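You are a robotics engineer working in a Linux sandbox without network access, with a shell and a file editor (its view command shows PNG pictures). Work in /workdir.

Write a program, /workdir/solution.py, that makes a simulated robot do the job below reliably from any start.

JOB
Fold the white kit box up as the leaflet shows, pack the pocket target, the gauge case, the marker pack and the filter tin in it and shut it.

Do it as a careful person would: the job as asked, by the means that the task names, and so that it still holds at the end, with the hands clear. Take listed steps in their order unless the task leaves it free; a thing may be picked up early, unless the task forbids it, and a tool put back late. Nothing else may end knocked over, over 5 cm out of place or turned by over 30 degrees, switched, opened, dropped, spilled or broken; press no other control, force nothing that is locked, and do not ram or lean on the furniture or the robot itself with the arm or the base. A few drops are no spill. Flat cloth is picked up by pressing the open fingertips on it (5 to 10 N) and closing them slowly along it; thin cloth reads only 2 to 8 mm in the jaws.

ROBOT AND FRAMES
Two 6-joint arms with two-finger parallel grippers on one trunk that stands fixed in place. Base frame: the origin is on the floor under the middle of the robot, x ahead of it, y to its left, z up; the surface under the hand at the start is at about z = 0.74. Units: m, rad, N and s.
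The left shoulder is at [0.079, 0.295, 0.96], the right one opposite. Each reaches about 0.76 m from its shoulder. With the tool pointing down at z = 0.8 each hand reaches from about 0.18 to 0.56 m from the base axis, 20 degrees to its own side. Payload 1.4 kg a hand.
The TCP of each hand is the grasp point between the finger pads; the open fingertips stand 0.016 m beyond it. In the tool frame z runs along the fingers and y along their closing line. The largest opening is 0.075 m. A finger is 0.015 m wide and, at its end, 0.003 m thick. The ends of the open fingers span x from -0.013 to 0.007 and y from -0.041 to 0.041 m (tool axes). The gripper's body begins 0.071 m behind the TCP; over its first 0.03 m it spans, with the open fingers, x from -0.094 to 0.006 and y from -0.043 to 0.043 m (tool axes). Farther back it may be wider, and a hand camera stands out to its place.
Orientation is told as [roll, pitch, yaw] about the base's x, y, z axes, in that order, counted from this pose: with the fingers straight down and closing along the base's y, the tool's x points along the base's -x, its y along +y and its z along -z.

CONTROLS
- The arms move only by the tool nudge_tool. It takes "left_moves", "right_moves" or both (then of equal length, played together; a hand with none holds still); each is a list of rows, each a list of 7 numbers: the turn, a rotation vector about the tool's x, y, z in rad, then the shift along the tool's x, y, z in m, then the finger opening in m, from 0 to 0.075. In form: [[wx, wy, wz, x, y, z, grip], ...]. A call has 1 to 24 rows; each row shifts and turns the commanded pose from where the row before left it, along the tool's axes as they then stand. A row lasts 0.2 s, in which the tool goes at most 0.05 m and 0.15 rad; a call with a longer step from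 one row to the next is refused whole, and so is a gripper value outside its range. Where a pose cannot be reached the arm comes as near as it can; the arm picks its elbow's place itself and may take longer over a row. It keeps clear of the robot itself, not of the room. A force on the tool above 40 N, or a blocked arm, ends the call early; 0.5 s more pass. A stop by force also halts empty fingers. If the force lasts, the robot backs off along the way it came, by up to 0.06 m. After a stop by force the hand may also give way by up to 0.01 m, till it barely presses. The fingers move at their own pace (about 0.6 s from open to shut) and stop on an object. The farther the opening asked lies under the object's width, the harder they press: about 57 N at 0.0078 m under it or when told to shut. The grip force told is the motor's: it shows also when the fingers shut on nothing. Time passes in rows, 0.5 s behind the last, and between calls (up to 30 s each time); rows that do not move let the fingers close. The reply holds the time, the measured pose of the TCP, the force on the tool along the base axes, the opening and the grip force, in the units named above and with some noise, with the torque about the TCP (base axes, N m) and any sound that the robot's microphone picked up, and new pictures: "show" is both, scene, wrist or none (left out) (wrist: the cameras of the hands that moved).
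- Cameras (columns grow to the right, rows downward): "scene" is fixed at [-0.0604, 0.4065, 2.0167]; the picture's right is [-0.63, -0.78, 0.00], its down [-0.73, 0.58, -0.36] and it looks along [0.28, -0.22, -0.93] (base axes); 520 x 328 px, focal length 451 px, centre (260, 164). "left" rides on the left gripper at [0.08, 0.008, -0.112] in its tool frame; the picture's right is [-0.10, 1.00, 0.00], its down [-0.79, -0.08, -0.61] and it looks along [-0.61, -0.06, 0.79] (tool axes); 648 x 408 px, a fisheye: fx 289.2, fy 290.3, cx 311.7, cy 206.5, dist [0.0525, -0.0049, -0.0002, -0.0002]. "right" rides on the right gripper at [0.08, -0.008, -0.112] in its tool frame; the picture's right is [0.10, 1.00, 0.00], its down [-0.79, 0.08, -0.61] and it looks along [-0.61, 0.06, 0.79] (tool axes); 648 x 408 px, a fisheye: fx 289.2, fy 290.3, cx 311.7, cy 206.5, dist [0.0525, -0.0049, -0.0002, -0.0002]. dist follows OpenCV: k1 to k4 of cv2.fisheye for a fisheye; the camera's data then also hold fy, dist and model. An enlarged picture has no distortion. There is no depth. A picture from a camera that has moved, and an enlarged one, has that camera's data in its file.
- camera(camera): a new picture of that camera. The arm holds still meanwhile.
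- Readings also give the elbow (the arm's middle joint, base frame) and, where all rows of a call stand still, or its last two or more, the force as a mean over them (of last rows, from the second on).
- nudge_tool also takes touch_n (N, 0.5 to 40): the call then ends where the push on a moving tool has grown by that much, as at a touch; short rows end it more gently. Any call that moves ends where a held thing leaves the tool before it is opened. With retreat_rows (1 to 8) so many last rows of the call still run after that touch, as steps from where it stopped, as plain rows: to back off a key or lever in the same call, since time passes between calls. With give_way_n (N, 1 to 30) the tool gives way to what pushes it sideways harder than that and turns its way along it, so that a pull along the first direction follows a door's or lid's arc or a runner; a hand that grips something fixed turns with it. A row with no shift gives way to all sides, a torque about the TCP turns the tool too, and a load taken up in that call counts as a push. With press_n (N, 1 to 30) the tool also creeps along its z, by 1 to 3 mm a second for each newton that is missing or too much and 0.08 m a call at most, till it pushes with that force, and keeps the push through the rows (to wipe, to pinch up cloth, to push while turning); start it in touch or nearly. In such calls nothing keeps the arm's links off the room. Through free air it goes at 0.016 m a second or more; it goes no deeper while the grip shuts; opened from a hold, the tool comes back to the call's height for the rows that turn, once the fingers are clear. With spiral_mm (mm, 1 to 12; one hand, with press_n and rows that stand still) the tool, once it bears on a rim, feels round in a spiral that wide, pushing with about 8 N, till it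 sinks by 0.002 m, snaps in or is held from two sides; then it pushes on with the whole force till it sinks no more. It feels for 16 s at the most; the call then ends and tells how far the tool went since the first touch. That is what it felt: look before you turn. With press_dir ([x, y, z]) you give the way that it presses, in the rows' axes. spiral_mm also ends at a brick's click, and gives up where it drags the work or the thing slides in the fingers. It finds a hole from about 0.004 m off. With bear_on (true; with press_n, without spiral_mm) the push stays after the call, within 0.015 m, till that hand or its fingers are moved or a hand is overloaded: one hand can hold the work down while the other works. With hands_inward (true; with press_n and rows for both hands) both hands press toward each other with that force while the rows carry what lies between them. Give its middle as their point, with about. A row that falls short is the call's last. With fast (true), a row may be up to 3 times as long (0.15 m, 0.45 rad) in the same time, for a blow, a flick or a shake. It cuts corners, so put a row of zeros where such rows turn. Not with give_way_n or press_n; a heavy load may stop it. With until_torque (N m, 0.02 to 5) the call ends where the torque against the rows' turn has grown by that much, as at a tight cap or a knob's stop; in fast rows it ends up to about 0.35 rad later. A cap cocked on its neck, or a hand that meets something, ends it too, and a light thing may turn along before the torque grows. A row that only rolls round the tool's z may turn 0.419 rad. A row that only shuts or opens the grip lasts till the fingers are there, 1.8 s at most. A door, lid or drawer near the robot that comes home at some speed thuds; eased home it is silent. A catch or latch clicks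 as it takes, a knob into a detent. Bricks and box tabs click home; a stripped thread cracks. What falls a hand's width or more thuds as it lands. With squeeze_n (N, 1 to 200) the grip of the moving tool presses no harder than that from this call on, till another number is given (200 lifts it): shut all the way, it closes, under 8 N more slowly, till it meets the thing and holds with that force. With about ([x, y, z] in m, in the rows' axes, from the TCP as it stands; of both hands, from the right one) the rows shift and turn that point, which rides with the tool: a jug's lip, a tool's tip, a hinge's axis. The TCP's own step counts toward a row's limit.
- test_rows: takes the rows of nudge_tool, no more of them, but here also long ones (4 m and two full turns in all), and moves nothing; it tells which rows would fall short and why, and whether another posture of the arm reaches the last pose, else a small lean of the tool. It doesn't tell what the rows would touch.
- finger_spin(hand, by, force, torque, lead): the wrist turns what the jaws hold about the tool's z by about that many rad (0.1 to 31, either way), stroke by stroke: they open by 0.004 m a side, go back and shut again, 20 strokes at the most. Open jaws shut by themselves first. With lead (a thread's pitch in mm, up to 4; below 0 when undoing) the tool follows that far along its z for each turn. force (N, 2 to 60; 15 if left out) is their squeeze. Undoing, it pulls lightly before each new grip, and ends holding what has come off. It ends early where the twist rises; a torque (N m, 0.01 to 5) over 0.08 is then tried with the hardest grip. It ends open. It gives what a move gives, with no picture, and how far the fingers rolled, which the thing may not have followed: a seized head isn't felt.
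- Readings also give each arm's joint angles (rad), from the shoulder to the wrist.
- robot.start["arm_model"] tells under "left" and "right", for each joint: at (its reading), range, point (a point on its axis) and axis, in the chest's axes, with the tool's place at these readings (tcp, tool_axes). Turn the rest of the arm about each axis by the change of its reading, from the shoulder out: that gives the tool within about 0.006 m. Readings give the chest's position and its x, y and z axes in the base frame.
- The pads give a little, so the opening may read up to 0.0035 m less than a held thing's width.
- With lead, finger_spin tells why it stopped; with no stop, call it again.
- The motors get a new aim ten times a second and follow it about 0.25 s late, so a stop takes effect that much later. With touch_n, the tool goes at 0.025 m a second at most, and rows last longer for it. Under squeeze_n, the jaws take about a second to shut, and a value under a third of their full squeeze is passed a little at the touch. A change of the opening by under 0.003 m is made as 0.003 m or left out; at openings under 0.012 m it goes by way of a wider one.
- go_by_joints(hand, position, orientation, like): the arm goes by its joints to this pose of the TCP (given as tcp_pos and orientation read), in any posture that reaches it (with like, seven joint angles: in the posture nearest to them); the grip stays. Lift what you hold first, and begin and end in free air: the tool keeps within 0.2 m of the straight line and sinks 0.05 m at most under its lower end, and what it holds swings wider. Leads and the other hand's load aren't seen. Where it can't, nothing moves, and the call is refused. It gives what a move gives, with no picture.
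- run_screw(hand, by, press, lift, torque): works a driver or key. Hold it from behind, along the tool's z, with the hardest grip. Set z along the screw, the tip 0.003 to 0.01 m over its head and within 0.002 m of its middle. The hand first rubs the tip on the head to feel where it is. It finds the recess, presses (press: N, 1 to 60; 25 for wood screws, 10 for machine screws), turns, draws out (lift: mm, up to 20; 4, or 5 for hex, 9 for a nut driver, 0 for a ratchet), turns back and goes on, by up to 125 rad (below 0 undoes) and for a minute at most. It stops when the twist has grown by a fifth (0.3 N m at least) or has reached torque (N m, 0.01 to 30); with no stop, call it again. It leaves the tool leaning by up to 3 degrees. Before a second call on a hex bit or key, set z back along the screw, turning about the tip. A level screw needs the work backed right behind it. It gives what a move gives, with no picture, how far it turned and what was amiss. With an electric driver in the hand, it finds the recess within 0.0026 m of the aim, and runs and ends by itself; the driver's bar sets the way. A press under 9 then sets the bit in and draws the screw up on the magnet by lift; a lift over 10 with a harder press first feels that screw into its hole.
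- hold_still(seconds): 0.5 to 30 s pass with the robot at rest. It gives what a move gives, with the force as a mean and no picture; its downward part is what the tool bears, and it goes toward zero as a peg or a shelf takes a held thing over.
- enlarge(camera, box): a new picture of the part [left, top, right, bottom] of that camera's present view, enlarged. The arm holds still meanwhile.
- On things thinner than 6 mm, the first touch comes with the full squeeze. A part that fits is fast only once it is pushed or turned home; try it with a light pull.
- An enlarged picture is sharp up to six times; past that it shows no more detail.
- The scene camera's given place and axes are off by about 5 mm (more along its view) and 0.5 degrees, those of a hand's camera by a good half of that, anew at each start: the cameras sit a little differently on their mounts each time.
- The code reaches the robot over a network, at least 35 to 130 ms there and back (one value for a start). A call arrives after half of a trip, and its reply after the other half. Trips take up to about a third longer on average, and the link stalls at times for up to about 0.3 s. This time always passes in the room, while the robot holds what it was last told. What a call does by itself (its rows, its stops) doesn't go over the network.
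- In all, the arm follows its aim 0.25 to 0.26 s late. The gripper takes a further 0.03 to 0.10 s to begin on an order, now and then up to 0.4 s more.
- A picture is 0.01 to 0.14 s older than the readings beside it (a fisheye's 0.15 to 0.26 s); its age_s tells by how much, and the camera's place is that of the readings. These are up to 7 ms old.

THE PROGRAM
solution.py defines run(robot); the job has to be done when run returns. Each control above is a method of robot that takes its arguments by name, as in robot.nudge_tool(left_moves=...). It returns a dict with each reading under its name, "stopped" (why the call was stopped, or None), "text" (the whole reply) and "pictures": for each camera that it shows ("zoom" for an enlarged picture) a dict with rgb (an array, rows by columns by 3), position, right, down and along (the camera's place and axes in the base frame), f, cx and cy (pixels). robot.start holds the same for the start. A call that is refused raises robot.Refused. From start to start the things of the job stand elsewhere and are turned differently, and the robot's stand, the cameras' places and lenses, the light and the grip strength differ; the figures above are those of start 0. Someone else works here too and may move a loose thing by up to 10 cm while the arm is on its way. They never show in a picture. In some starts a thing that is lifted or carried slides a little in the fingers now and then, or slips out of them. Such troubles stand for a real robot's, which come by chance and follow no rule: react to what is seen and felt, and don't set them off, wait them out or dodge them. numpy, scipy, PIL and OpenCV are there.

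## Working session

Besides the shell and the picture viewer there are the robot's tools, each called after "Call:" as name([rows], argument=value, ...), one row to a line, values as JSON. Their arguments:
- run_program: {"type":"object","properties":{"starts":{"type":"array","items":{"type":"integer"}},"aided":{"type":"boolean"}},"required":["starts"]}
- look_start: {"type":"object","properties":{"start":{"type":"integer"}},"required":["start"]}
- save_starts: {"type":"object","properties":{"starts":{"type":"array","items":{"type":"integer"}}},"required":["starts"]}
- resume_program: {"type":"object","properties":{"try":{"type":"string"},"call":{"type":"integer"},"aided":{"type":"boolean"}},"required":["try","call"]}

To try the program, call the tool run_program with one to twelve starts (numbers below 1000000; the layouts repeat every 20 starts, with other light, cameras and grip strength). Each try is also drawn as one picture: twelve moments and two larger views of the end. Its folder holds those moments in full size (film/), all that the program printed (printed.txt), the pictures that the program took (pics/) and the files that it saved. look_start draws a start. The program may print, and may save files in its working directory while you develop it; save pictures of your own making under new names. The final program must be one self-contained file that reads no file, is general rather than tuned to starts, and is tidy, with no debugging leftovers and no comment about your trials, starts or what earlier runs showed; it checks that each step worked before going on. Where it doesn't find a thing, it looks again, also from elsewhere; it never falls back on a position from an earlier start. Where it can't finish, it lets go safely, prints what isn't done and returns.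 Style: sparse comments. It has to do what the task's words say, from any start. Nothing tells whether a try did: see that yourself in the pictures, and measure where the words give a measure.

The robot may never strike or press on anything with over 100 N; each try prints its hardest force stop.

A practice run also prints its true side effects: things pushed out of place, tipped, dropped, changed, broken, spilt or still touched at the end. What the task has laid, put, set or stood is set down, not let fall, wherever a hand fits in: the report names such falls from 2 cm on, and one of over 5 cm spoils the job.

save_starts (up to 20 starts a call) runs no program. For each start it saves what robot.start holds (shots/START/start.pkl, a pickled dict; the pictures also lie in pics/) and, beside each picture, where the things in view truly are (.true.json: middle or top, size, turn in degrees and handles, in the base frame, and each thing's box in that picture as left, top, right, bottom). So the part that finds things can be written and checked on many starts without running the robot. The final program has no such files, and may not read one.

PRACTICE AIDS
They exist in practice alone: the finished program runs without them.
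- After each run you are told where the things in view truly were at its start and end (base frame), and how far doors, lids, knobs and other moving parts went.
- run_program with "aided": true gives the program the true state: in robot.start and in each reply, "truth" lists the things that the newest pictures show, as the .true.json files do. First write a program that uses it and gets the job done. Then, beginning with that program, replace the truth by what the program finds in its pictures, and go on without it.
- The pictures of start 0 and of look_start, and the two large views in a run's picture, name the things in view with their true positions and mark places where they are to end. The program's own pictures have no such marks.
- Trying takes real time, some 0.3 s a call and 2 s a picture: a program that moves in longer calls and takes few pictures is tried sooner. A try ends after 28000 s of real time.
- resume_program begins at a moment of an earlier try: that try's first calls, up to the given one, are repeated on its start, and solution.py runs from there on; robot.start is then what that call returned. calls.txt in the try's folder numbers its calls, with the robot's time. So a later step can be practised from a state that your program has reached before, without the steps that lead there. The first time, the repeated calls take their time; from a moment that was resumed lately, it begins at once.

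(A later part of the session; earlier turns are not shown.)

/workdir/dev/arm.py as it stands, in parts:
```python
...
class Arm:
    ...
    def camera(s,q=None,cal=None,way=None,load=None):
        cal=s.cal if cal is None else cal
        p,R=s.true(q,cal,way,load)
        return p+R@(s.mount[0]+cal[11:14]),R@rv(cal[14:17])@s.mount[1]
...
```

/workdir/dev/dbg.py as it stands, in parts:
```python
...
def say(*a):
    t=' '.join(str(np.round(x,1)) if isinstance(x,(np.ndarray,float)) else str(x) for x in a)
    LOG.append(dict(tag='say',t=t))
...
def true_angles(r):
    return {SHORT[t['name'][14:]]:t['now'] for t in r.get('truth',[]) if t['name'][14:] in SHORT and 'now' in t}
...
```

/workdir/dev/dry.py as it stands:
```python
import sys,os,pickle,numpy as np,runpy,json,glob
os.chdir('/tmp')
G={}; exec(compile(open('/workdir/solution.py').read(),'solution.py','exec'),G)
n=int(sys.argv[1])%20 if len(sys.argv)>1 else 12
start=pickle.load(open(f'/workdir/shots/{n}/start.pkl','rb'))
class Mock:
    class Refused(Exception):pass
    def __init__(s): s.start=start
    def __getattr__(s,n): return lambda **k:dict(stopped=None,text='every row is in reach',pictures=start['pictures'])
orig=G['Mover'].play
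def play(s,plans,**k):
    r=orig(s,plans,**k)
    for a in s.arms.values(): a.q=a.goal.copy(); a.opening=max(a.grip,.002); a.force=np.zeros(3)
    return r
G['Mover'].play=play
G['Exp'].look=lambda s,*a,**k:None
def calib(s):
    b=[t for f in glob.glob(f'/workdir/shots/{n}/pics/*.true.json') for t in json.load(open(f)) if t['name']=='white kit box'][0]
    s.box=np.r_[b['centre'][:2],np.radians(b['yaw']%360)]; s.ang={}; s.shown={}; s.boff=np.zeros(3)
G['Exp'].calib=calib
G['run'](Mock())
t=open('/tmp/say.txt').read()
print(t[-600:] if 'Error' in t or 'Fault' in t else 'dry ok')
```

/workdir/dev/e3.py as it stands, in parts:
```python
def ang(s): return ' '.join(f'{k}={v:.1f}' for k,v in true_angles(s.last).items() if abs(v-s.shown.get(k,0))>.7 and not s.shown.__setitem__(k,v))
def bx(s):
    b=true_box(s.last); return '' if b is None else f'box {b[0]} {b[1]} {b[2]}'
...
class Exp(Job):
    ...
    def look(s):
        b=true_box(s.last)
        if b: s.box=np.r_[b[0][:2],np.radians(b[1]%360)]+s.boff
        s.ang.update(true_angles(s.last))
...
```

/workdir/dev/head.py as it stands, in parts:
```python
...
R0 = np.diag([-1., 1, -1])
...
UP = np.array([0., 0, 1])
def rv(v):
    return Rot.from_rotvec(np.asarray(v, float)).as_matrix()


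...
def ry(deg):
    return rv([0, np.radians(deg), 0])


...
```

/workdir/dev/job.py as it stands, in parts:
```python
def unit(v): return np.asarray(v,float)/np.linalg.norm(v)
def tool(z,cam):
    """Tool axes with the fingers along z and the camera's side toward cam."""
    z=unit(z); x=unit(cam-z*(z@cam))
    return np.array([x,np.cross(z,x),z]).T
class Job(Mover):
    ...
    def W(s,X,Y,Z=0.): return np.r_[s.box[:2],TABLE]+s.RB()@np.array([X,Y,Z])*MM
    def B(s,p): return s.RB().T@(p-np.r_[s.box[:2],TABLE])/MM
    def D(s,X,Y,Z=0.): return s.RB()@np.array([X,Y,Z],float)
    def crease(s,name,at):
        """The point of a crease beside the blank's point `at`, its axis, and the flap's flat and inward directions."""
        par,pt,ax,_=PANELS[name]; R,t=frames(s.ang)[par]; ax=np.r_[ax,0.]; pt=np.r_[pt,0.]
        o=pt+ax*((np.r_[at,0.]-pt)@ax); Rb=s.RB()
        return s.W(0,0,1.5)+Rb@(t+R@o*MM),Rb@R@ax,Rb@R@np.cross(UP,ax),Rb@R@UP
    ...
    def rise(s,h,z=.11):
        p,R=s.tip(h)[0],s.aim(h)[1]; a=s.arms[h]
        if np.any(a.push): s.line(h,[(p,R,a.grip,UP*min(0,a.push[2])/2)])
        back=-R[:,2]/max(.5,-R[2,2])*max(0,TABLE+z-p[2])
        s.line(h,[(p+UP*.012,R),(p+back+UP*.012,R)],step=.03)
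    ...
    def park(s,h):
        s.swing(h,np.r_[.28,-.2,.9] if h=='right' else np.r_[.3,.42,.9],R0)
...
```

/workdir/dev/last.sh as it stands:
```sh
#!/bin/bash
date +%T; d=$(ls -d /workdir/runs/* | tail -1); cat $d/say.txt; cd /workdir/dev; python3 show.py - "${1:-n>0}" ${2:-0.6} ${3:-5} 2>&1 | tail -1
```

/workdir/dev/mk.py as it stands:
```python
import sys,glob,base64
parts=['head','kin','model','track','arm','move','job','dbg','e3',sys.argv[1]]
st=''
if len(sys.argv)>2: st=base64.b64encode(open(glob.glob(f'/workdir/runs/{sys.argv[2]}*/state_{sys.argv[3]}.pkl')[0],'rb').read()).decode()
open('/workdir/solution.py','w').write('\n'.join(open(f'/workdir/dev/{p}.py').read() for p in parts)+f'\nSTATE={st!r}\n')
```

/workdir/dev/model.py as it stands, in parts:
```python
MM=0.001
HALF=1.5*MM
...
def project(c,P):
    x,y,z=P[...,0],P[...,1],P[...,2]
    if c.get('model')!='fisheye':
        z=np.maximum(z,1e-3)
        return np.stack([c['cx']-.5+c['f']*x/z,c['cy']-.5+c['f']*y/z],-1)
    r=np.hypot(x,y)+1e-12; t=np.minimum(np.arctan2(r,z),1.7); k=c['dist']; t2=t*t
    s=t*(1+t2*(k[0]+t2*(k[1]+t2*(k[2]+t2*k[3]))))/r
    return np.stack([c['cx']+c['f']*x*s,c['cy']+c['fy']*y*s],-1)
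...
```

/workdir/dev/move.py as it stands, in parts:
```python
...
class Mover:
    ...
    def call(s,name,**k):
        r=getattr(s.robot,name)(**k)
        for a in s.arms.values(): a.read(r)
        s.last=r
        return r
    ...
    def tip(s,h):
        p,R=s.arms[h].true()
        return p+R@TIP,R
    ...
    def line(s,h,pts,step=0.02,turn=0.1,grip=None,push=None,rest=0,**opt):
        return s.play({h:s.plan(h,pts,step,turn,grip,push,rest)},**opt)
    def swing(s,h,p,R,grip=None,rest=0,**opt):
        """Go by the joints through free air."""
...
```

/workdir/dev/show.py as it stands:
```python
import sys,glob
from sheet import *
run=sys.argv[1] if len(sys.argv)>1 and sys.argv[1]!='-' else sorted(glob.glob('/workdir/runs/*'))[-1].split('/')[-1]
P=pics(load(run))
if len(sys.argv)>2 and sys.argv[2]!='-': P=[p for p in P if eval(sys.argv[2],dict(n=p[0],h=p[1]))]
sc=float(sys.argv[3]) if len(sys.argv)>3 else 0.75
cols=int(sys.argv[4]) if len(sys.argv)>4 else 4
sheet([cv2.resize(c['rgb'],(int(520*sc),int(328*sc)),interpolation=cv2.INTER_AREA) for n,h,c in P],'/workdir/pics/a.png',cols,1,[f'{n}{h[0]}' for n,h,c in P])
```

```bash
cd /workdir/dev && ./last.sh
```

```text
01:07:23
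down tip [-104 -9 -2] aim [-110 -10 1] F [0 -0 -24] rot [0 -1 0]   
shut tip [-104 -9 -2] aim [-106 -10 1] F [0 0 -23] rot [1 -0 0]   
66.8 19.1
6 tip [-105 -9 3] aim [-106 -10 5] F [-3 0 -22] rot [1 -0 0] sideL=8.0  
    66.5 19.3 box [0.35, 0.171, 0.741] 173.0 0
12 tip [-104 -9 5] aim [-105 -10 7] F [-3 0 -21] rot [1 -0 0] sideL=14.0  
    65.8 19.5 box [0.35, 0.171, 0.741] 173.0 0
18 tip [-103 -8 6] aim [-105 -10 10] F [-3 -0 -22] rot [1 -0 0] sideL=3.7  
    52.9 0.0 box [0.348, 0.17, 0.741] 173.0 0
25 tip [-90 -10 4] aim [-104 -10 12] F [-3 -0 -20] rot [1 -2 1]   
    26.7 0.0 box [0.348, 0.17, 0.741] 173.0 0
back tip [-84 -9 1] aim [-106 -10 5] F [-3 -1 -16] rot [-0 -4 1]   
off tip [-108 -5 63] aim [-110 -10 65] F [-0 -1 1] rot [1 -1 -0]   
down tip [114 -10 0] aim [110 -10 1] F [-0 -0 -24] rot [0 -1 0]   
^^^^^^^^^^^^^^^^^^^^^^^
  File "solution.py", line 323, in play
    if early and 'touch_n' not in opt: raise Fault(r['stopped'] or [t for t in r['text'].split('\n') if 'out of reach' in t][0])
                                       ^^^^^^^^^^^^^^^^^^^^^^^^^^^^^^^^^^^^^^^^^^^^^^^^^^^^^^^^^^^^^^^^^^^^^^^^^^^^^^^^^^^^^^^^^
<run_path>.Fault: stopped in row 2 (left hand): the force on the tool passed its limit at 40 N (the readings are from after the stop); the commanded pose is now the measured one

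ValueError: max() iterable argument is empty
```

```bash
cd /workdir/dev && sed -i "s/for t in json.load(open(f)) if/for t in json.load(open(f))['things'] if/" dry.py && cat > y3.py <<'E'
def zoomtip(s,h,p,w=26):
    a=s.arms[h]; pc,Rc=a.camera(); c=s.cam0[h]; u,v=project(c,Rc.T@(p-pc))
    s.call('enlarge',camera=h,box=[int(u-w),int(v-w*.63),int(u+w),int(v+w*.63)])
def lever(s,h,name,at,cam,a,P,sq,degs,pitch=0,pics=()):
    o,ax,out,up=s.crease(name,at); L=(s.W(*at,1.5)-o)@out; A=o-out*a+up*HALF
    def pose(th,op=None,g=0.,press=P,M=0.,dz=0.):
        t=np.radians(th); E=o+L*(out*np.cos(t)+up*np.sin(t))-up*HALF
        w=unit(E-A); d=np.linalg.norm(E-A) if op is None else op; R=tool(np.cross(w,ax)*np.sign(-np.cross(w,ax)[2]),cam)@ry(pitch)
        c=A+w*d/2+UP*dz; F=-UP*press
        return c,R,g,np.r_[F,np.cross(A-c,F)*min(th/4,1)+ax*M]
    op=min(.075,L+a+.008)
    p,R=pose(0,op,dz=.04)[:2]
    s.swing(h,p,R,grip=op)
    s.line(h,[pose(0,op,op,0,dz=.004),pose(0,op,op,3),pose(0,op,op,P)],squeeze_n=sq)
    s.line(h,[pose(0)],grip=0,rest=5); out_=[]
    for th in degs:
        if th: s.line(h,[pose(th,M=.3*min(1,th/19))],turn=.06)
        t,R=s.tip(h); f=t+R[:,1]*np.sign(R[:,1]@out)*s.arms[h].opening/2; an=true_angles(s.last)[name]
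        out_.append(f"{an:.0f}/{s.B(f)[2]-47.5*np.sin(np.radians(an)):.1f}/{s.arms[h].opening/MM:.1f}/{s.last[h+'_grasp_force']:.0f}")
        if s.arms[h].opening<.055: break
        if th in pics: zoomtip(s,h,f)
    say(P,sq,pitch,*out_)
    s.line(h,[pose(max(1,th-19),press=P*.6,g=.075)],turn=.06,grip=.075)
    q=pose(max(1,th-19),op,g=.075,press=3); s.line(h,[q],grip=.075,rest=2)
    s.line(h,[(q[0]+UP*.06,q[1])]); s.look(); say('   ',s.ang[name],bx(s))
def main(s):
    s.park('right')
    r=s.call('camera',camera='left'); s.cam0={'left':r['pictures']['left']}
    for sq,pitch,pics in ((20,0,(0,8,12,14,16,18)),(12,0,()),(28,0,()),(16,15,()),(16,-15,())):
        lever(s,'left','sideL',(-139,-10),s.D(0,-1),.019,19,sq,(0,4,8,12,14,16,18,20,23,26),pitch,pics)
        if s.ang['sideL']>4: break
E
python3 mk.py y3 019 cal
```

```text
(no output)
```

Call:
resume_program(try="019_start12", call=17, aided=true)

```text
start 12: the program ran to its end; ended at 88 s after 25 calls; force stops 0; side effects: none; picture: runs/023_start12/film.png
truly, at the start (base frame, m): white kit box middle [0.35, 0.171, 0.741], turned 173.0 degrees; pocket target middle [0.293, -0.234, 0.752], turned -90.0 degrees; white kit box inside top [0.35, 0.169, 0.743], turned 173.0 degrees; gauge case middle [0.293, -0.31, 0.754], turned -90.0 degrees; marker pack middle [0.397, -0.234, 0.753], turned -90.0 degrees; filter tin middle [0.397, -0.31, 0.753], turned -90.0 degrees; white kit box right back ear middle [0.222, 0.075, 0.741], turned to 0.0 degrees (shut 90.0, open 0.0); white kit box back wall middle [0.337, 0.061, 0.741], turned to -0.0 degrees (shut 90.0, open 0.0); white kit box right lid wing middle [0.219, -0.035, 0.741], turned to 0.0 degrees (shut 90.0, open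 0.0); white kit box lid middle [0.325, -0.044, 0.741], turned to 0.0 degrees (shut 90.0, open 0.0); kit goods tray middle [0.345, -0.272, 0.746], turned -90.0 degrees; white kit box lid flap middle [0.313, -0.144, 0.741], turned to 0.0 degrees (shut 90.0, open 0.0); white kit box right side middle [0.235, 0.184, 0.741], turned to 0.0 degrees (shut 90.0, open 0.0); white kit box left back ear middle [0.452, 0.048, 0.741], turned to 0.0 degrees (shut 90.0, open 0.0); white kit box left lid wing middle [0.429, -0.06, 0.741], turned to 0.0 degrees (shut 90.0, open 0.0); white kit box left side middle [0.465, 0.157, 0.741], turned to 0.0 degrees (shut 90.0, open 0.0)
truly, at the end (base frame, m): white kit box middle [0.346, 0.17, 0.741], turned 173.0 degrees; pocket target middle [0.293, -0.234, 0.752], turned -90.0 degrees; white kit box inside top [0.346, 0.169, 0.743], turned 173.0 degrees; gauge case middle [0.293, -0.31, 0.754], turned -90.0 degrees; marker pack middle [0.397, -0.234, 0.753], turned -90.0 degrees; filter tin middle [0.397, -0.31, 0.753], turned -90.0 degrees; white kit box left side middle [0.461, 0.157, 0.744], turned to 6.2 degrees (shut 90.0, open 0.0); white kit box left front ear middle [0.473, 0.269, 0.744], turned to 0.0 degrees (shut 90.0, open 0.0); white kit box left back ear middle [0.448, 0.048, 0.744], turned to 0.0 degrees (shut 90.0, open 0.0); white kit box front wall middle [0.359, 0.28, 0.742], turned to 0.2 degrees (shut 90.0, open 0.0); white kit box back wall middle [0.333, 0.06, 0.742], turned to 0.0 degrees (shut 90.0, open 0.0); white kit box lid flap middle [0.31, -0.145, 0.742], turned to 0.0 degrees (shut 90.0, open 0.0); white kit box wall top middle [0.362, 0.307, 0.742], turned to 0.0 degrees (shut 90.0, open 0.0); kit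 goods tray middle [0.345, -0.272, 0.746], turned -90.0 degrees; kit box leaflet middle [0.643, 0.075, 0.873], turned -82.0 degrees; white kit box inner wall middle [0.365, 0.334, 0.742], turned to -0.0 degrees (shut 90.0, open 0.0)
truly, parts that move: white kit box right back ear turns from 90 (shut) to 0 (open) degrees: 0 at the start, 0 to 0 on the way, 0 at the end; white kit box back wall turns from 90 (shut) to 0 (open) degrees: -0 at the start, -0 to 0.1 on the way, 0 at the end; white kit box right lid wing turns from 90 (shut) to 0 (open) degrees: 0 at the start, 0 to 0 on the way, 0 at the end; white kit box lid turns from 90 (shut) to 0 (open) degrees: 0 at the start, 0 to 0 on the way, 0 at the end; white kit box lid flap turns from 90 (shut) to 0 (open) degrees: 0 at the start, 0 to 0 on the way, 0 at the end; white kit box right side turns from 90 (shut) to 0 (open) degrees: 0 at the start, 0 to 0 on the way, 0 at the end; white kit box left back ear turns from 90 (shut) to 0 (open) degrees: 0 at the start, 0 to 0 on the way, 0 at the end; white kit box left lid wing turns from 90 (shut) to 0 (open) degrees: 0 at the start, 0 to 0 on the way, 0 at the end
```

```bash
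cd /workdir/dev && ./last.sh "h=='zoom'" 0.8 3
```

```text
01:09:22
19 20 0 0/-2.0/65.3/18 0/1.3/40.9/0
    0.1 box [0.347, 0.17, 0.741] 173.0 0
19 12 0 0/-1.6/66.5/8 4/-1.4/66.1/14 8/-1.3/66.0/13 12/-1.0/65.7/12 14/-0.9/65.5/11 16/-1.4/65.4/11 18/-1.4/65.3/9 20/-1.1/65.0/8 22/-0.9/63.4/9 6/13.3/59.7/0
    6.2 box [0.346, 0.17, 0.741] 173.0 0
```

View /workdir/pics/a.png

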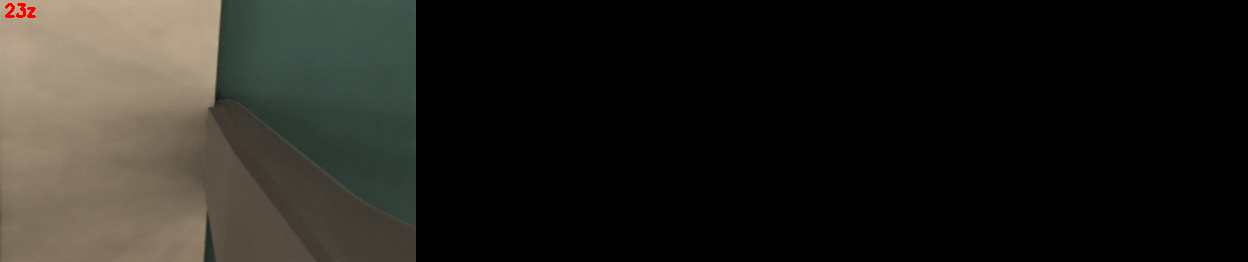

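```bash
cd /workdir/dev && cat > y3.py <<'E'
def lever(s,h,name,at,cam,a,P,sq,degs,pitch=0,tilt0=0):
    o,ax,out,up=s.crease(name,at); L=(s.W(*at,1.5)-o)@out; A=o-out*a+up*HALF
    def pose(th,op=None,g=0.,press=P,M=0.,dz=0.,extra=0):
        t=np.radians(th); E=o+L*(out*np.cos(t)+up*np.sin(t))-up*HALF
        w=unit(E-A); d=np.linalg.norm(E-A) if op is None else op; R=tool(np.cross(w,ax)*np.sign(-np.cross(w,ax)[2]),cam)@ry(pitch)
        c=A+w*d/2+UP*dz; F=-UP*press
        return c,rv(-ax*np.radians(extra))@R,g,np.r_[F,np.cross(A-c,F)*min(th/4,1)+ax*M]
    op=min(.075,L+a+.008)
    p,R=pose(0,op,dz=.04)[:2]
    s.swing(h,p+UP*.05,R,grip=op); s.line(h,[(p,R)])
    s.line(h,[pose(0,op,op,0,dz=.004),pose(0,op,op,3),pose(0,op,op,P,extra=tilt0)],squeeze_n=sq)
    s.line(h,[pose(0,extra=tilt0)],grip=0,rest=6); out_=[]; o0=s.arms[h].opening
    for th in degs:
        if th: s.line(h,[pose(th,M=.3*min(1,th/19))],turn=.06)
        t,R=s.tip(h); f=t+R[:,1]*np.sign(R[:,1]@out)*s.arms[h].opening/2; an=true_angles(s.last)[name]
        out_.append(f"{an:.0f}/{s.B(f)[2]-L/MM*np.sin(np.radians(an)):.1f}/{s.arms[h].opening/MM:.1f}/{s.last[h+'_grasp_force']:.0f}")
        if s.arms[h].opening<o0-.008: break
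    say(name,a,P,sq,pitch,*out_)
    s.line(h,[pose(max(1,th-19),press=P*.6,g=.075)],turn=.06,grip=.075)
    q=pose(max(1,th-19),op,g=.075,press=3); s.line(h,[q],grip=.075,rest=2)
    s.line(h,[(q[0]+UP*.08,q[1])]); s.look(); say('   ',s.ang[name],bx(s))
D=(0,6,12,18,24,30,36,44)
def main(s):
    s.swing('right',np.r_[.3,-.3,.95],R0); s.call('camera',camera='scene')
    lever(s,'left','sideL',(-139,-10),s.D(0,-1),.003,19,13,D)
    lever(s,'left','sideR',(139,-10),s.D(0,-1),.003,19,16,D)
    s.swing('left',np.r_[.3,.42,.9],R0); s.call('camera',camera='scene')
    lever(s,'right','wingL',(-126.4,230),s.D(0,1),.003,19,13,D,tilt0=3)
    lever(s,'right','wingR',(126.4,230),s.D(0,1),.010,19,16,D,tilt0=3)
    lever(s,'right','flap',(0,335.8),s.D(1,0),.003,19,10,D)
E
python3 mk.py y3 && python3 dry.py 12; python3 mk.py y3 019 cal
```

```text
saved cal at call 0
ent call last):
  File "solution.py", line 532, in run
    main(s)
    ~~~~^^^
  File "solution.py", line 560, in main
    lever(s,'left','sideL',(-139,-10),s.D(0,-1),.003,19,13,D)
    ~~~~~^^^^^^^^^^^^^^^^^^^^^^^^^^^^^^^^^^^^^^^^^^^^^^^^^^^^
  File "solution.py", line 550, in lever
    t,R=s.tip(h); f=t+R[:,1]*np.sign(R[:,1]@out)*s.arms[h].opening/2; an=true_angles(s.last)[name]
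                                                                         ~~~~~~~~~~~~~~~~~~~^^^^^^
KeyError: 'sideL'
```

Call:
resume_program(try="019_start12", call=17, aided=true)

```text
start 12: the program ran to its end; ended at 79 s after 16 calls; force stops 0; side effects: none; picture: runs/024_start12/film.png
truly, at the start (base frame, m): white kit box middle [0.35, 0.171, 0.741], turned 173.0 degrees; pocket target middle [0.293, -0.234, 0.752], turned -90.0 degrees; white kit box inside top [0.35, 0.169, 0.743], turned 173.0 degrees; gauge case middle [0.293, -0.31, 0.754], turned -90.0 degrees; marker pack middle [0.397, -0.234, 0.753], turned -90.0 degrees; filter tin middle [0.397, -0.31, 0.753], turned -90.0 degrees; white kit box right back ear middle [0.222, 0.075, 0.741], turned to 0.0 degrees (shut 90.0, open 0.0); white kit box back wall middle [0.337, 0.061, 0.741], turned to -0.0 degrees (shut 90.0, open 0.0); white kit box right lid wing middle [0.219, -0.035, 0.741], turned to 0.0 degrees (shut 90.0, open 0.0); white kit box lid middle [0.325, -0.044, 0.741], turned to 0.0 degrees (shut 90.0, open 0.0); kit goods tray middle [0.345, -0.272, 0.746], turned -90.0 degrees; white kit box lid flap middle [0.313, -0.144, 0.741], turned to 0.0 degrees (shut 90.0, open 0.0); white kit box right side middle [0.235, 0.184, 0.741], turned to 0.0 degrees (shut 90.0, open 0.0); white kit box left back ear middle [0.452, 0.048, 0.741], turned to 0.0 degrees (shut 90.0, open 0.0); white kit box left lid wing middle [0.429, -0.06, 0.741], turned to 0.0 degrees (shut 90.0, open 0.0); white kit box left side middle [0.465, 0.157, 0.741], turned to 0.0 degrees (shut 90.0, open 0.0)
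truly, at the end (base frame, m): white kit box middle [0.349, 0.171, 0.741], turned 173.0 degrees; pocket target middle [0.293, -0.234, 0.752], turned -90.0 degrees; white kit box inside top [0.349, 0.169, 0.743], turned 173.0 degrees; gauge case middle [0.293, -0.31, 0.754], turned -90.0 degrees; marker pack middle [0.397, -0.234, 0.753], turned -90.0 degrees; filter tin middle [0.397, -0.31, 0.753], turned -90.0 degrees; white kit box right side middle [0.234, 0.184, 0.741], turned to 0.0 degrees (shut 90.0, open 0.0); white kit box right front ear middle [0.247, 0.296, 0.742], turned to -0.0 degrees (shut 90.0, open 0.0); white kit box right back ear middle [0.221, 0.075, 0.742], turned to 0.0 degrees (shut 90.0, open 0.0); white kit box front wall middle [0.362, 0.281, 0.742], turned to 0.1 degrees (shut 90.0, open 0.0); white kit box back wall middle [0.336, 0.061, 0.742], turned to 0.0 degrees (shut 90.0, open 0.0); white kit box wall top middle [0.365, 0.308, 0.742], turned to -0.0 degrees (shut 90.0, open 0.0); white kit box inner wall middle [0.368, 0.335, 0.742], turned to -0.0 degrees (shut 90.0, open 0.0); kit goods tray middle [0.345, -0.272, 0.746], turned -90.0 degrees; white kit box right lid wing middle [0.218, -0.035, 0.742], turned to -0.0 degrees (shut 90.0, open 0.0); white kit box left side middle [0.464, 0.157, 0.744], turned to 5.8 degrees (shut 90.0, open 0.0)
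truly, parts that move: white kit box right back ear turns from 90 (shut) to 0 (open) degrees: 0 at the start, 0 to 0 on the way, 0 at the end; white kit box back wall turns from 90 (shut) to 0 (open) degrees: -0 at the start, -0 to 0.1 on the way, 0 at the end; white kit box right lid wing turns from 90 (shut) to 0 (open) degrees: 0 at the start, 0 to 0 on the way, -0 at the end; white kit box lid turns from 90 (shut) to 0 (open) degrees: 0 at the start, 0 to 0 on the way, 0 at the end; white kit box lid flap turns from 90 (shut) to 0 (open) degrees: 0 at the start, 0 to 0 on the way, 0 at the end; white kit box right side turns from 90 (shut) to 0 (open) degrees: 0 at the start, 0 to 0 on the way, 0 at the end; white kit box left back ear turns from 90 (shut) to 0 (open) degrees: 0 at the start, 0 to 0 on the way, 0 at the end; white kit box left lid wing turns from 90 (shut) to 0 (open) degrees: 0 at the start, 0 to 0 on the way, 0 at the end
```

```bash
cd /workdir/dev && ./last.sh
```

```text
01:11:32
sideL 0.0 19 13 0 0/-2.1/51.4/14 6/-1.7/51.3/13 12/-1.6/51.2/11 18/-1.9/50.8/10 25/-2.2/50.4/8 6/6.6/25.5/0
    5.8 box [0.349, 0.171, 0.741] 173.0 0
^^^^^^^^^^^^^^^^^^^^^^^^^^^^^^^^^^^^^^^^^^^^
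  File "solution.py", line 323, in play
    if early and 'touch_n' not in opt: raise Fault(r['stopped'] or [t for t in r['text'].split('\n') if 'out of reach' in t][0])
                                       ^^^^^^^^^^^^^^^^^^^^^^^^^^^^^^^^^^^^^^^^^^^^^^^^^^^^^^^^^^^^^^^^^^^^^^^^^^^^^^^^^^^^^^^^^
<run_path>.Fault: left hand out of reach, approached as far as the arm can: row 3 (row 3: the arm would meet the robot's body; short by 0.015 m and 0.0 rad)
```

```bash
cd /workdir/dev && cat > y3.py <<'E'
def lever(s,h,name,at,cam,a,P,steps,pitch=0,rest0=0):
    o,ax,out,up=s.crease(name,at); L=(s.W(*at,1.5)-o)@out; A=o-out*a+up*HALF
    def pose(th,op=None,g=0.,press=P,M=0.,dz=0.,extra=0):
        t=np.radians(th); E=o+L*(out*np.cos(t)+up*np.sin(t))-up*HALF
        w=unit(E-A); d=np.linalg.norm(E-A) if op is None else op; R=tool(np.cross(w,ax)*np.sign(-np.cross(w,ax)[2]),cam)@ry(pitch)
        c=A+w*d/2+UP*dz; F=-UP*press
        return c,rv(-ax*np.radians(extra))@R,g,np.r_[F,np.cross(A-c,F)*min(th/4,1)+ax*M]
    op=min(.075,L+a+.008)
    p,R=pose(0,op,dz=.04)[:2]
    s.swing(h,p+UP*.05,R,grip=op); s.line(h,[(p,R)])
    s.line(h,[pose(0,op,op,0,dz=.004),pose(0,op,op,3),pose(0,op,op,P)],squeeze_n=steps[0][1])
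    s.line(h,[pose(0)],grip=0,rest=6); out_=[]; o0=s.arms[h].opening
    for th,sq in steps:
        if th: s.line(h,[pose(th,M=.3*min(1,th/19))],turn=.06,squeeze_n=sq)
        t,R=s.tip(h); f=t+R[:,1]*np.sign(R[:,1]@out)*s.arms[h].opening/2; an=true_angles(s.last).get(name,0)
        out_.append(f"{an:.0f}/{s.B(f)[2]-L/MM*np.sin(np.radians(an)):.1f}/{s.arms[h].opening/MM:.1f}/{s.last[h+'_grasp_force']:.0f}")
        if s.arms[h].opening<o0-.012: break
    say(name,a*1e3,P,steps[0][1],*out_)
    s.line(h,[pose(max(1,th-19),press=P*.6,g=.075)],turn=.06,grip=.075)
    q=pose(max(1,th-19),op,g=.075,press=3); s.line(h,[q],grip=.075,rest=2)
    s.line(h,[(q[0]+UP*.08,q[1])]); s.look(); say('   ',s.ang.get(name),bx(s))
def T(s,*a,**k):
    try: lever(s,*a,**k)
    except Fault as e: say(e); s.rise(a[0]); s.look()
def main(s):
    s.swing('right',np.r_[.3,-.3,.95],R0); s.call('camera',camera='scene')
    T(s,'left','sideL',(-139,-10),s.D(0,-1),.019,20,[(0,11),(6,12),(12,13),(18,14),(24,15),(30,16),(38,17),(46,18)])
    T(s,'left','sideR',(139,10),s.D(0,-1),.022,20,[(0,14),(30,14),(40,14)])
    s.swing('left',np.r_[.3,.42,.9],R0); s.call('camera',camera='scene')
    T(s,'right','wingL',(-126.4,230),s.D(0,1),.003,20,[(0,16),(12,16),(24,16),(30,16),(36,16)])
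    T(s,'right','flap',(0,335.8),s.D(1,0),.02,20,[(0,12),(10,12),(18,20),(24,20),(30,20),(36,20)])
    T(s,'right','wingR',(126.4,200),s.D(0,1),.028,20,[(0,12),(30,19.5)])
E
python3 mk.py y3 && python3 dry.py 12; python3 mk.py y3 019 cal
```

```text
saved cal at call 0
^^^^^^^^^^^^^^^^^^^^^^^^^^^^^^^^^^^^^^^^^^^^^^^^^^^^^^^^^^^^^^^^^^^^^^^^^^^^^^^^^^^^^^^
  File "solution.py", line 558, in T
    try: lever(s,*a,**k)
         ~~~~~^^^^^^^^^^
  File "solution.py", line 551, in lever
    out_.append(f"{an:.0f}/{s.B(f)[2]-L/MM*np.sin(np.radians(an)):.1f}/{s.arms[h].opening/MM:.1f}/{s.last[h+'_grasp_force']:.0f}")
                                                                                                   ~~~~~~^^^^^^^^^^^^^^^^^^
KeyError: 'left_grasp_force'
```

Call:
resume_program(try="019_start12", call=17, aided=true)

```text
start 12: the program ran to its end; ended at 125 s after 43 calls; force stops 0; side effects: none; picture: runs/025_start12/film.png
truly, at the start (base frame, m): white kit box middle [0.35, 0.171, 0.741], turned 173.0 degrees; pocket target middle [0.293, -0.234, 0.752], turned -90.0 degrees; white kit box inside top [0.35, 0.169, 0.743], turned 173.0 degrees; gauge case middle [0.293, -0.31, 0.754], turned -90.0 degrees; marker pack middle [0.397, -0.234, 0.753], turned -90.0 degrees; filter tin middle [0.397, -0.31, 0.753], turned -90.0 degrees; white kit box right back ear middle [0.222, 0.075, 0.741], turned to 0.0 degrees (shut 90.0, open 0.0); white kit box back wall middle [0.337, 0.061, 0.741], turned to -0.0 degrees (shut 90.0, open 0.0); white kit box right lid wing middle [0.219, -0.035, 0.741], turned to 0.0 degrees (shut 90.0, open 0.0); white kit box lid middle [0.325, -0.044, 0.741], turned to 0.0 degrees (shut 90.0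, open 0.0); kit goods tray middle [0.345, -0.272, 0.746], turned -90.0 degrees; white kit box lid flap middle [0.313, -0.144, 0.741], turned to 0.0 degrees (shut 90.0, open 0.0); white kit box right side middle [0.235, 0.184, 0.741], turned to 0.0 degrees (shut 90.0, open 0.0); white kit box left back ear middle [0.452, 0.048, 0.741], turned to 0.0 degrees (shut 90.0, open 0.0); white kit box left lid wing middle [0.429, -0.06, 0.741], turned to 0.0 degrees (shut 90.0, open 0.0); white kit box left side middle [0.465, 0.157, 0.741], turned to 0.0 degrees (shut 90.0, open 0.0)
truly, at the end (base frame, m): white kit box middle [0.349, 0.172, 0.741], turned 173.0 degrees; pocket target middle [0.293, -0.234, 0.752], turned -90.0 degrees; white kit box inside top [0.349, 0.17, 0.743], turned 173.0 degrees; gauge case middle [0.293, -0.31, 0.754], turned -90.0 degrees; marker pack middle [0.397, -0.234, 0.753], turned -90.0 degrees; filter tin middle [0.397, -0.31, 0.753], turned -90.0 degrees; white kit box right lid wing middle [0.219, -0.034, 0.742], turned to 0.2 degrees (shut 90.0, open 0.0); white kit box right back ear middle [0.222, 0.076, 0.742], turned to 0.2 degrees (shut 90.0, open 0.0); white kit box lid middle [0.324, -0.043, 0.741], turned to -0.0 degrees (shut 90.0, open 0.0); white kit box back wall middle [0.336, 0.062, 0.741], turned to 0.0 degrees (shut 90.0, open 0.0); white kit box lid flap middle [0.313, -0.143, 0.742], turned to 2.6 degrees (shut 90.0, open 0.0); white kit box inner wall middle [0.368, 0.336, 0.742], turned to -0.0 degrees (shut 90.0, open 0.0); white kit box wall top middle [0.365, 0.309, 0.742], turned to -0.0 degrees (shut 90.0, open 0.0); white kit box right front ear middle [0.247, 0.297, 0.742], turned to 0.1 degrees (shut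 90.0, open 0.0); white kit box front wall middle [0.362, 0.282, 0.742], turned to 0.0 degrees (shut 90.0, open 0.0); white kit box right side middle [0.234, 0.185, 0.742], turned to 0.0 degrees (shut 90.0, open 0.0)
truly, parts that move: white kit box right back ear turns from 90 (shut) to 0 (open) degrees: 0 at the start, 0 to 0.2 on the way, 0.2 at the end; white kit box back wall turns from 90 (shut) to 0 (open) degrees: -0 at the start, -0.1 to 0.1 on the way, 0 at the end; white kit box right lid wing turns from 90 (shut) to 0 (open) degrees: 0 at the start, 0 to 0.2 on the way, 0.2 at the end; white kit box lid turns from 90 (shut) to 0 (open) degrees: 0 at the start, -0.1 to 0.1 on the way, -0 at the end; white kit box lid flap turns from 90 (shut) to 0 (open) degrees: 0 at the start, 0 to 15.7 on the way, 2.6 at the end; white kit box right side turns from 90 (shut) to 0 (open) degrees: 0 at the start, 0 to 0 on the way, 0 at the end; white kit box left back ear turns from 90 (shut) to 0 (open) degrees: 0 at the start, 0 to 0 on the way, 0 at the end; white kit box left lid wing turns from 90 (shut) to 0 (open) degrees: 0 at the start, 0 to 33.2 on the way, 10.9 at the end
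```

```bash
cd /workdir/dev && ./last.sh
```

```text
01:13:27
sideL 19.0 20 11 0/-2.0/66.9/11 6/-1.4/66.8/10 12/-1.5/66.5/8 18/-1.6/65.8/12 6/10.2/53.7/0
    6.4 box [0.349, 0.171, 0.741] 173.0 0
left hand out of reach, approached as far as the arm can: row 1 (row 1: the arm would meet the robot's body; short by 0.018 m and 0.0 rad)
wingL 3.0 20 16 0/-3.0/40.4/14 12/-2.7/39.9/14 22/-2.6/36.3/13 27/-2.8/36.3/13 33/-2.7/36.3/13
    10.9 box [0.349, 0.171, 0.742] 173.0 0
flap 20.0 20 12 0/-1.8/57.8/15 10/-1.5/56.9/10 16/-0.4/49.3/6 3/5.2/23.8/0
    2.6 box [0.349, 0.172, 0.741] 173.0 0
right hand out of reach, approached as far as the arm can: row 2 (row 2: the arm would meet the robot's body; short by 0.01 m and 0.0 rad)
```

```bash
cd /workdir/dev && sed -i "s/a.opening=max(a.grip,.002); a.force=np.zeros(3)/a.opening=max(a.grip,.002); a.force=np.zeros(3); s.last.update({a.h+'_grasp_force':0})/" dry.py && cat > y3.py <<'E'
def lever(s,h,name,at,cam,a,P,sq,Na,steps,pitch=0):
    o,ax,out,up=s.crease(name,at); L=(s.W(*at,1.5)-o)@out; A=o-out*a+up*HALF
    def pose(th,op=None,g=0.,press=P,M=0.,dz=0.,N=Na):
        t=np.radians(th); E=o+L*(out*np.cos(t)+up*np.sin(t))-up*HALF; pi=pitch*min(1,th/10)
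        w=unit(E-A); d=np.linalg.norm(E-A) if op is None else op; R=tool(np.cross(w,ax)*np.sign(-np.cross(w,ax)[2]),cam)@ry(pi)
        c=A+w*d/2+UP*dz; F=-UP*press-out*N
        return c+UP*.006*abs(np.sin(np.radians(pi))),R,g,np.r_[F,np.cross(A-c,F)*min(th/4,1)+ax*M]
    op=min(.075,L+a+.008)
    p,R=pose(0,op,dz=.04)[:2]
    s.swing(h,p+UP*.05,R,grip=op); s.line(h,[(p,R)])
    s.line(h,[pose(0,op,op,0,dz=.004,N=0),pose(0,op,op,3,N=0),pose(0,op,op,P,N=0)],squeeze_n=sq)
    s.line(h,[pose(0,N=0)],grip=0,rest=6); out_=[]; o0=s.arms[h].opening
    for th in steps:
        s.line(h,[pose(th,M=.3*min(1,th/19))],turn=.06)
        t,R=s.tip(h); w=R[:,1]*np.sign(R[:,1]@out)*s.arms[h].opening/2; an=true_angles(s.last).get(name,0); f=t+w
        out_.append(f"{an:.0f}|{s.B(f)[2]-L/MM*np.sin(np.radians(an)):.1f}|{(t-w-o)@out/MM:.1f}|{s.arms[h].opening/MM:.1f}|{s.last[h+'_grasp_force']:.0f}")
        if s.arms[h].opening<o0-.015: break
    say(name,a*1e3,P,sq,Na,pitch,*out_)
    s.line(h,[pose(max(1,th-19),press=P*.6,g=.075,N=0)],turn=.06,grip=.075)
    q=pose(max(1,th-19),op,g=.075,press=3,N=0); s.line(h,[q],grip=.075,rest=2)
    s.line(h,[(q[0]+UP*.08,q[1])]); s.look(); say('   ',s.ang.get(name),bx(s))
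def T(s,*a,**k):
    try: lever(s,*a,**k)
    except Fault as e: say(s.robot.n,str(e)[-90:]); s.rise(a[0]); s.look()
D=(0,8,16,22,28,34,42)
def main(s):
    s.swing('right',np.r_[.3,-.4,.95],R0); s.swing('left',np.r_[.3,.5,.95],R0); s.call('camera',camera='scene')
    T(s,'left','sideL',(-139,-10),s.D(0,-1),.019,20,16,6,D)
    T(s,'left','sideR',(139,-10),s.D(0,-1),.019,20,20,8,D)
    T(s,'left','inner',(0,-187),s.D(1,0),.004,20,16,6,D,pitch=-25)
    s.swing('left',np.r_[.3,.5,.9],R0); s.call('camera',camera='scene')
    T(s,'right','flap',(0,335.8),s.D(1,0),.02,20,16,6,D)
    T(s,'right','wingR',(126.4,220),s.D(0,1),.02,20,16,6,D,pitch=25)
    T(s,'right','wingL',(-126.4,250),s.D(0,1),.02,20,20,10,D)
E
python3 mk.py y3 && python3 dry.py 13
```

```text
4.9|2.0|0 0|14.7|3.3|2.0|0
    None 
70 the right hand cannot reach [ 0.294 -0.04   0.755] (0.009)
^^^^^^^^^^^^^^^^^^^^^^^^^^^^^^^^^^^^^^^^^^
  File "solution.py", line 340, in line
    return s.play({h:s.plan(h,pts,step,turn,grip,push,rest)},**opt)
                     ~~~~~~^^^^^^^^^^^^^^^^^^^^^^^^^^^^^^^^
  File "solution.py", line 336, in plan
    if e>0.002: raise Fault(f'the {h} hand cannot reach {np.round(pts[-1][0],3)} ({e:.3f})')
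                ^^^^^^^^^^^^^^^^^^^^^^^^^^^^^^^^^^^^^^^^^^^^^^^^^^^^^^^^^^^^^^^^^^^^^^^^^^^^
Fault: the right hand cannot reach [0.323 0.005 0.862] (0.131)
```

Call:
run_program(starts=[13], aided=true)

```text
start 13: the program ran to its end; ended at 129 s after 68 calls; force stops 2, the hardest at 40 N; side effects: kit box lid is still touched; kit box right dust is still touched; picture: runs/026_start13/film.png
truly, at the start (base frame, m): white kit box middle [0.402, 0.173, 0.741], turned 176.0 degrees; pocket target middle [0.343, -0.234, 0.752], turned -90.0 degrees; white kit box inside top [0.402, 0.171, 0.743], turned 176.0 degrees; gauge case middle [0.343, -0.31, 0.754], turned -90.0 degrees; marker pack middle [0.447, -0.234, 0.753], turned -90.0 degrees; filter tin middle [0.447, -0.31, 0.753], turned -90.0 degrees; kit goods tray middle [0.395, -0.272, 0.746], turned -90.0 degrees; white kit box lid flap middle [0.377, -0.144, 0.741], turned to 0.0 degrees (shut 90.0, open 0.0); white kit box right back ear middle [0.278, 0.072, 0.741], turned to 0.0 degrees (shut 90.0, open 0.0); white kit box right lid wing middle [0.28, -0.038, 0.741], turned to 0.0 degrees (shut 90.0, open 0.0); white kit box right side middle [0.287, 0.182, 0.741], turned to 0.0 degrees (shut 90.0, open 0.0); white kit box back wall middle [0.393, 0.062, 0.741], turned to -0.0 degrees (shut 90.0, open 0.0); white kit box lid middle [0.385, -0.043, 0.741], turned to 0.0 degrees (shut 90.0, open 0.0); white kit box left lid wing middle [0.49, -0.054, 0.741], turned to 0.0 degrees (shut 90.0, open 0.0); white kit box right front ear middle [0.296, 0.294, 0.741], turned to -0.0 degrees (shut 90.0, open 0.0); white kit box left back ear middle [0.509, 0.054, 0.741],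 turned to 0.0 degrees (shut 90.0, open 0.0)
truly, at the end (base frame, m): white kit box middle [0.402, 0.174, 0.742], turned 175.0 degrees; pocket target middle [0.343, -0.234, 0.752], turned -90.0 degrees; white kit box inside top [0.401, 0.172, 0.743], turned 175.0 degrees; gauge case middle [0.343, -0.31, 0.754], turned -90.0 degrees; marker pack middle [0.447, -0.234, 0.753], turned -90.0 degrees; filter tin middle [0.447, -0.31, 0.753], turned -90.0 degrees; white kit box right lid wing middle [0.278, -0.036, 0.745], turned to 10.9 degrees (shut 90.0, open 0.0); white kit box lid middle [0.383, -0.042, 0.741], turned to 0.1 degrees (shut 90.0, open 0.0); white kit box right back ear middle [0.277, 0.073, 0.742], turned to 0.1 degrees (shut 90.0, open 0.0); white kit box lid flap middle [0.375, -0.143, 0.742], turned to 0.5 degrees (shut 90.0, open 0.0); white kit box back wall middle [0.392, 0.063, 0.742], turned to -0.1 degrees (shut 90.0, open 0.0); white kit box left lid wing middle [0.488, -0.054, 0.742], turned to 0.0 degrees (shut 90.0, open 0.0); white kit box right side middle [0.286, 0.183, 0.742], turned to 0.3 degrees (shut 90.0, open 0.0); white kit box left back ear middle [0.507, 0.054, 0.746], turned to 0.0 degrees (shut 90.0, open 0.0); white kit box inner wall middle [0.415, 0.337, 0.748], turned to 15.7 degrees (shut 90.0, open 0.0); kit goods tray middle [0.395, -0.272, 0.746], turned -90.0 degrees
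truly, parts that move: white kit box lid flap turns from 90 (shut) to 0 (open) degrees: 0 at the start, 0 to 0.5 on the way, 0.5 at the end; white kit box right back ear turns from 90 (shut) to 0 (open) degrees: 0 at the start, 0 to 0.1 on the way, 0.1 at the end; white kit box right lid wing turns from 90 (shut) to 0 (open) degrees: 0 at the start, 0 to 30.3 on the way, 10.9 at the end; white kit box right side turns from 90 (shut) to 0 (open) degrees: 0 at the start, 0 to 0.3 on the way, 0.3 at the end; white kit box back wall turns from 90 (shut) to 0 (open) degrees: -0 at the start, -0.1 to 0.1 on the way, -0.1 at the end; white kit box lid turns from 90 (shut) to 0 (open) degrees: 0 at the start, 0 to 0.1 on the way, 0.1 at the end; white kit box left lid wing turns from 90 (shut) to 0 (open) degrees: 0 at the start, 0 to 0 on the way, 0 at the end; white kit box right front ear turns from 90 (shut) to 0 (open) degrees: -0 at the start, -0 to -0 on the way, 0 at the end
```

```bash
cd /workdir/dev && ./last.sh
```

```text
01:18:03
skip right 0
skip right 6
boff [ 0.1 -1.6 -9.5]
saved cal at call 16
sideL 19.0 20 16 6 0 0|-2.8|-24.5|66.8|15 8|-2.6|-24.2|66.3|14 16|-3.2|-25.2|65.8|12 22|-3.9|-25.3|64.5|11 28|-4.3|-25.3|63.2|10 11|-1.0|-23.1|26.5|0
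    10.5 box [0.401, 0.173, 0.741] 176.0 0
36 at 40 N (the readings are from after the stop); the commanded pose is now the measured one
inner 4.0 20 16 6 -25 0|-0.8|-3.1|46.3|11 10|-2.3|-2.8|45.5|15 14|-0.1|-3.7|45.5|13 19|-1.9|-4.3|45.2|13 25|-1.2|-4.8|45.0|12 31|0.1|-5.7|44.7|10 41|-2.2|-4.7|42.6|12
    15.7 box [0.402, 0.173, 0.742] 175.0 0
56 at 40 N (the readings are from after the stop); the commanded pose is now the measured one
67 the right hand cannot reach [ 0.29  -0.039  0.757] (0.024)
^^^^^^^^^^^^^^^^^^^^^^^^^^^^^^^
  File "solution.py", line 340, in line
    return s.play({h:s.plan(h,pts,step,turn,grip,push,rest)},**opt)
                     ~~~~~~^^^^^^^^^^^^^^^^^^^^^^^^^^^^^^^^
  File "solution.py", line 336, in plan
    if e>0.002: raise Fault(f'the {h} hand cannot reach {np.round(pts[-1][0],3)} ({e:.3f})')
                ^^^^^^^^^^^^^^^^^^^^^^^^^^^^^^^^^^^^^^^^^^^^^^^^^^^^^^^^^^^^^^^^^^^^^^^^^^^^
<run_path>.Fault: the right hand cannot reach [0.324 0.005 0.862] (0.171)
```

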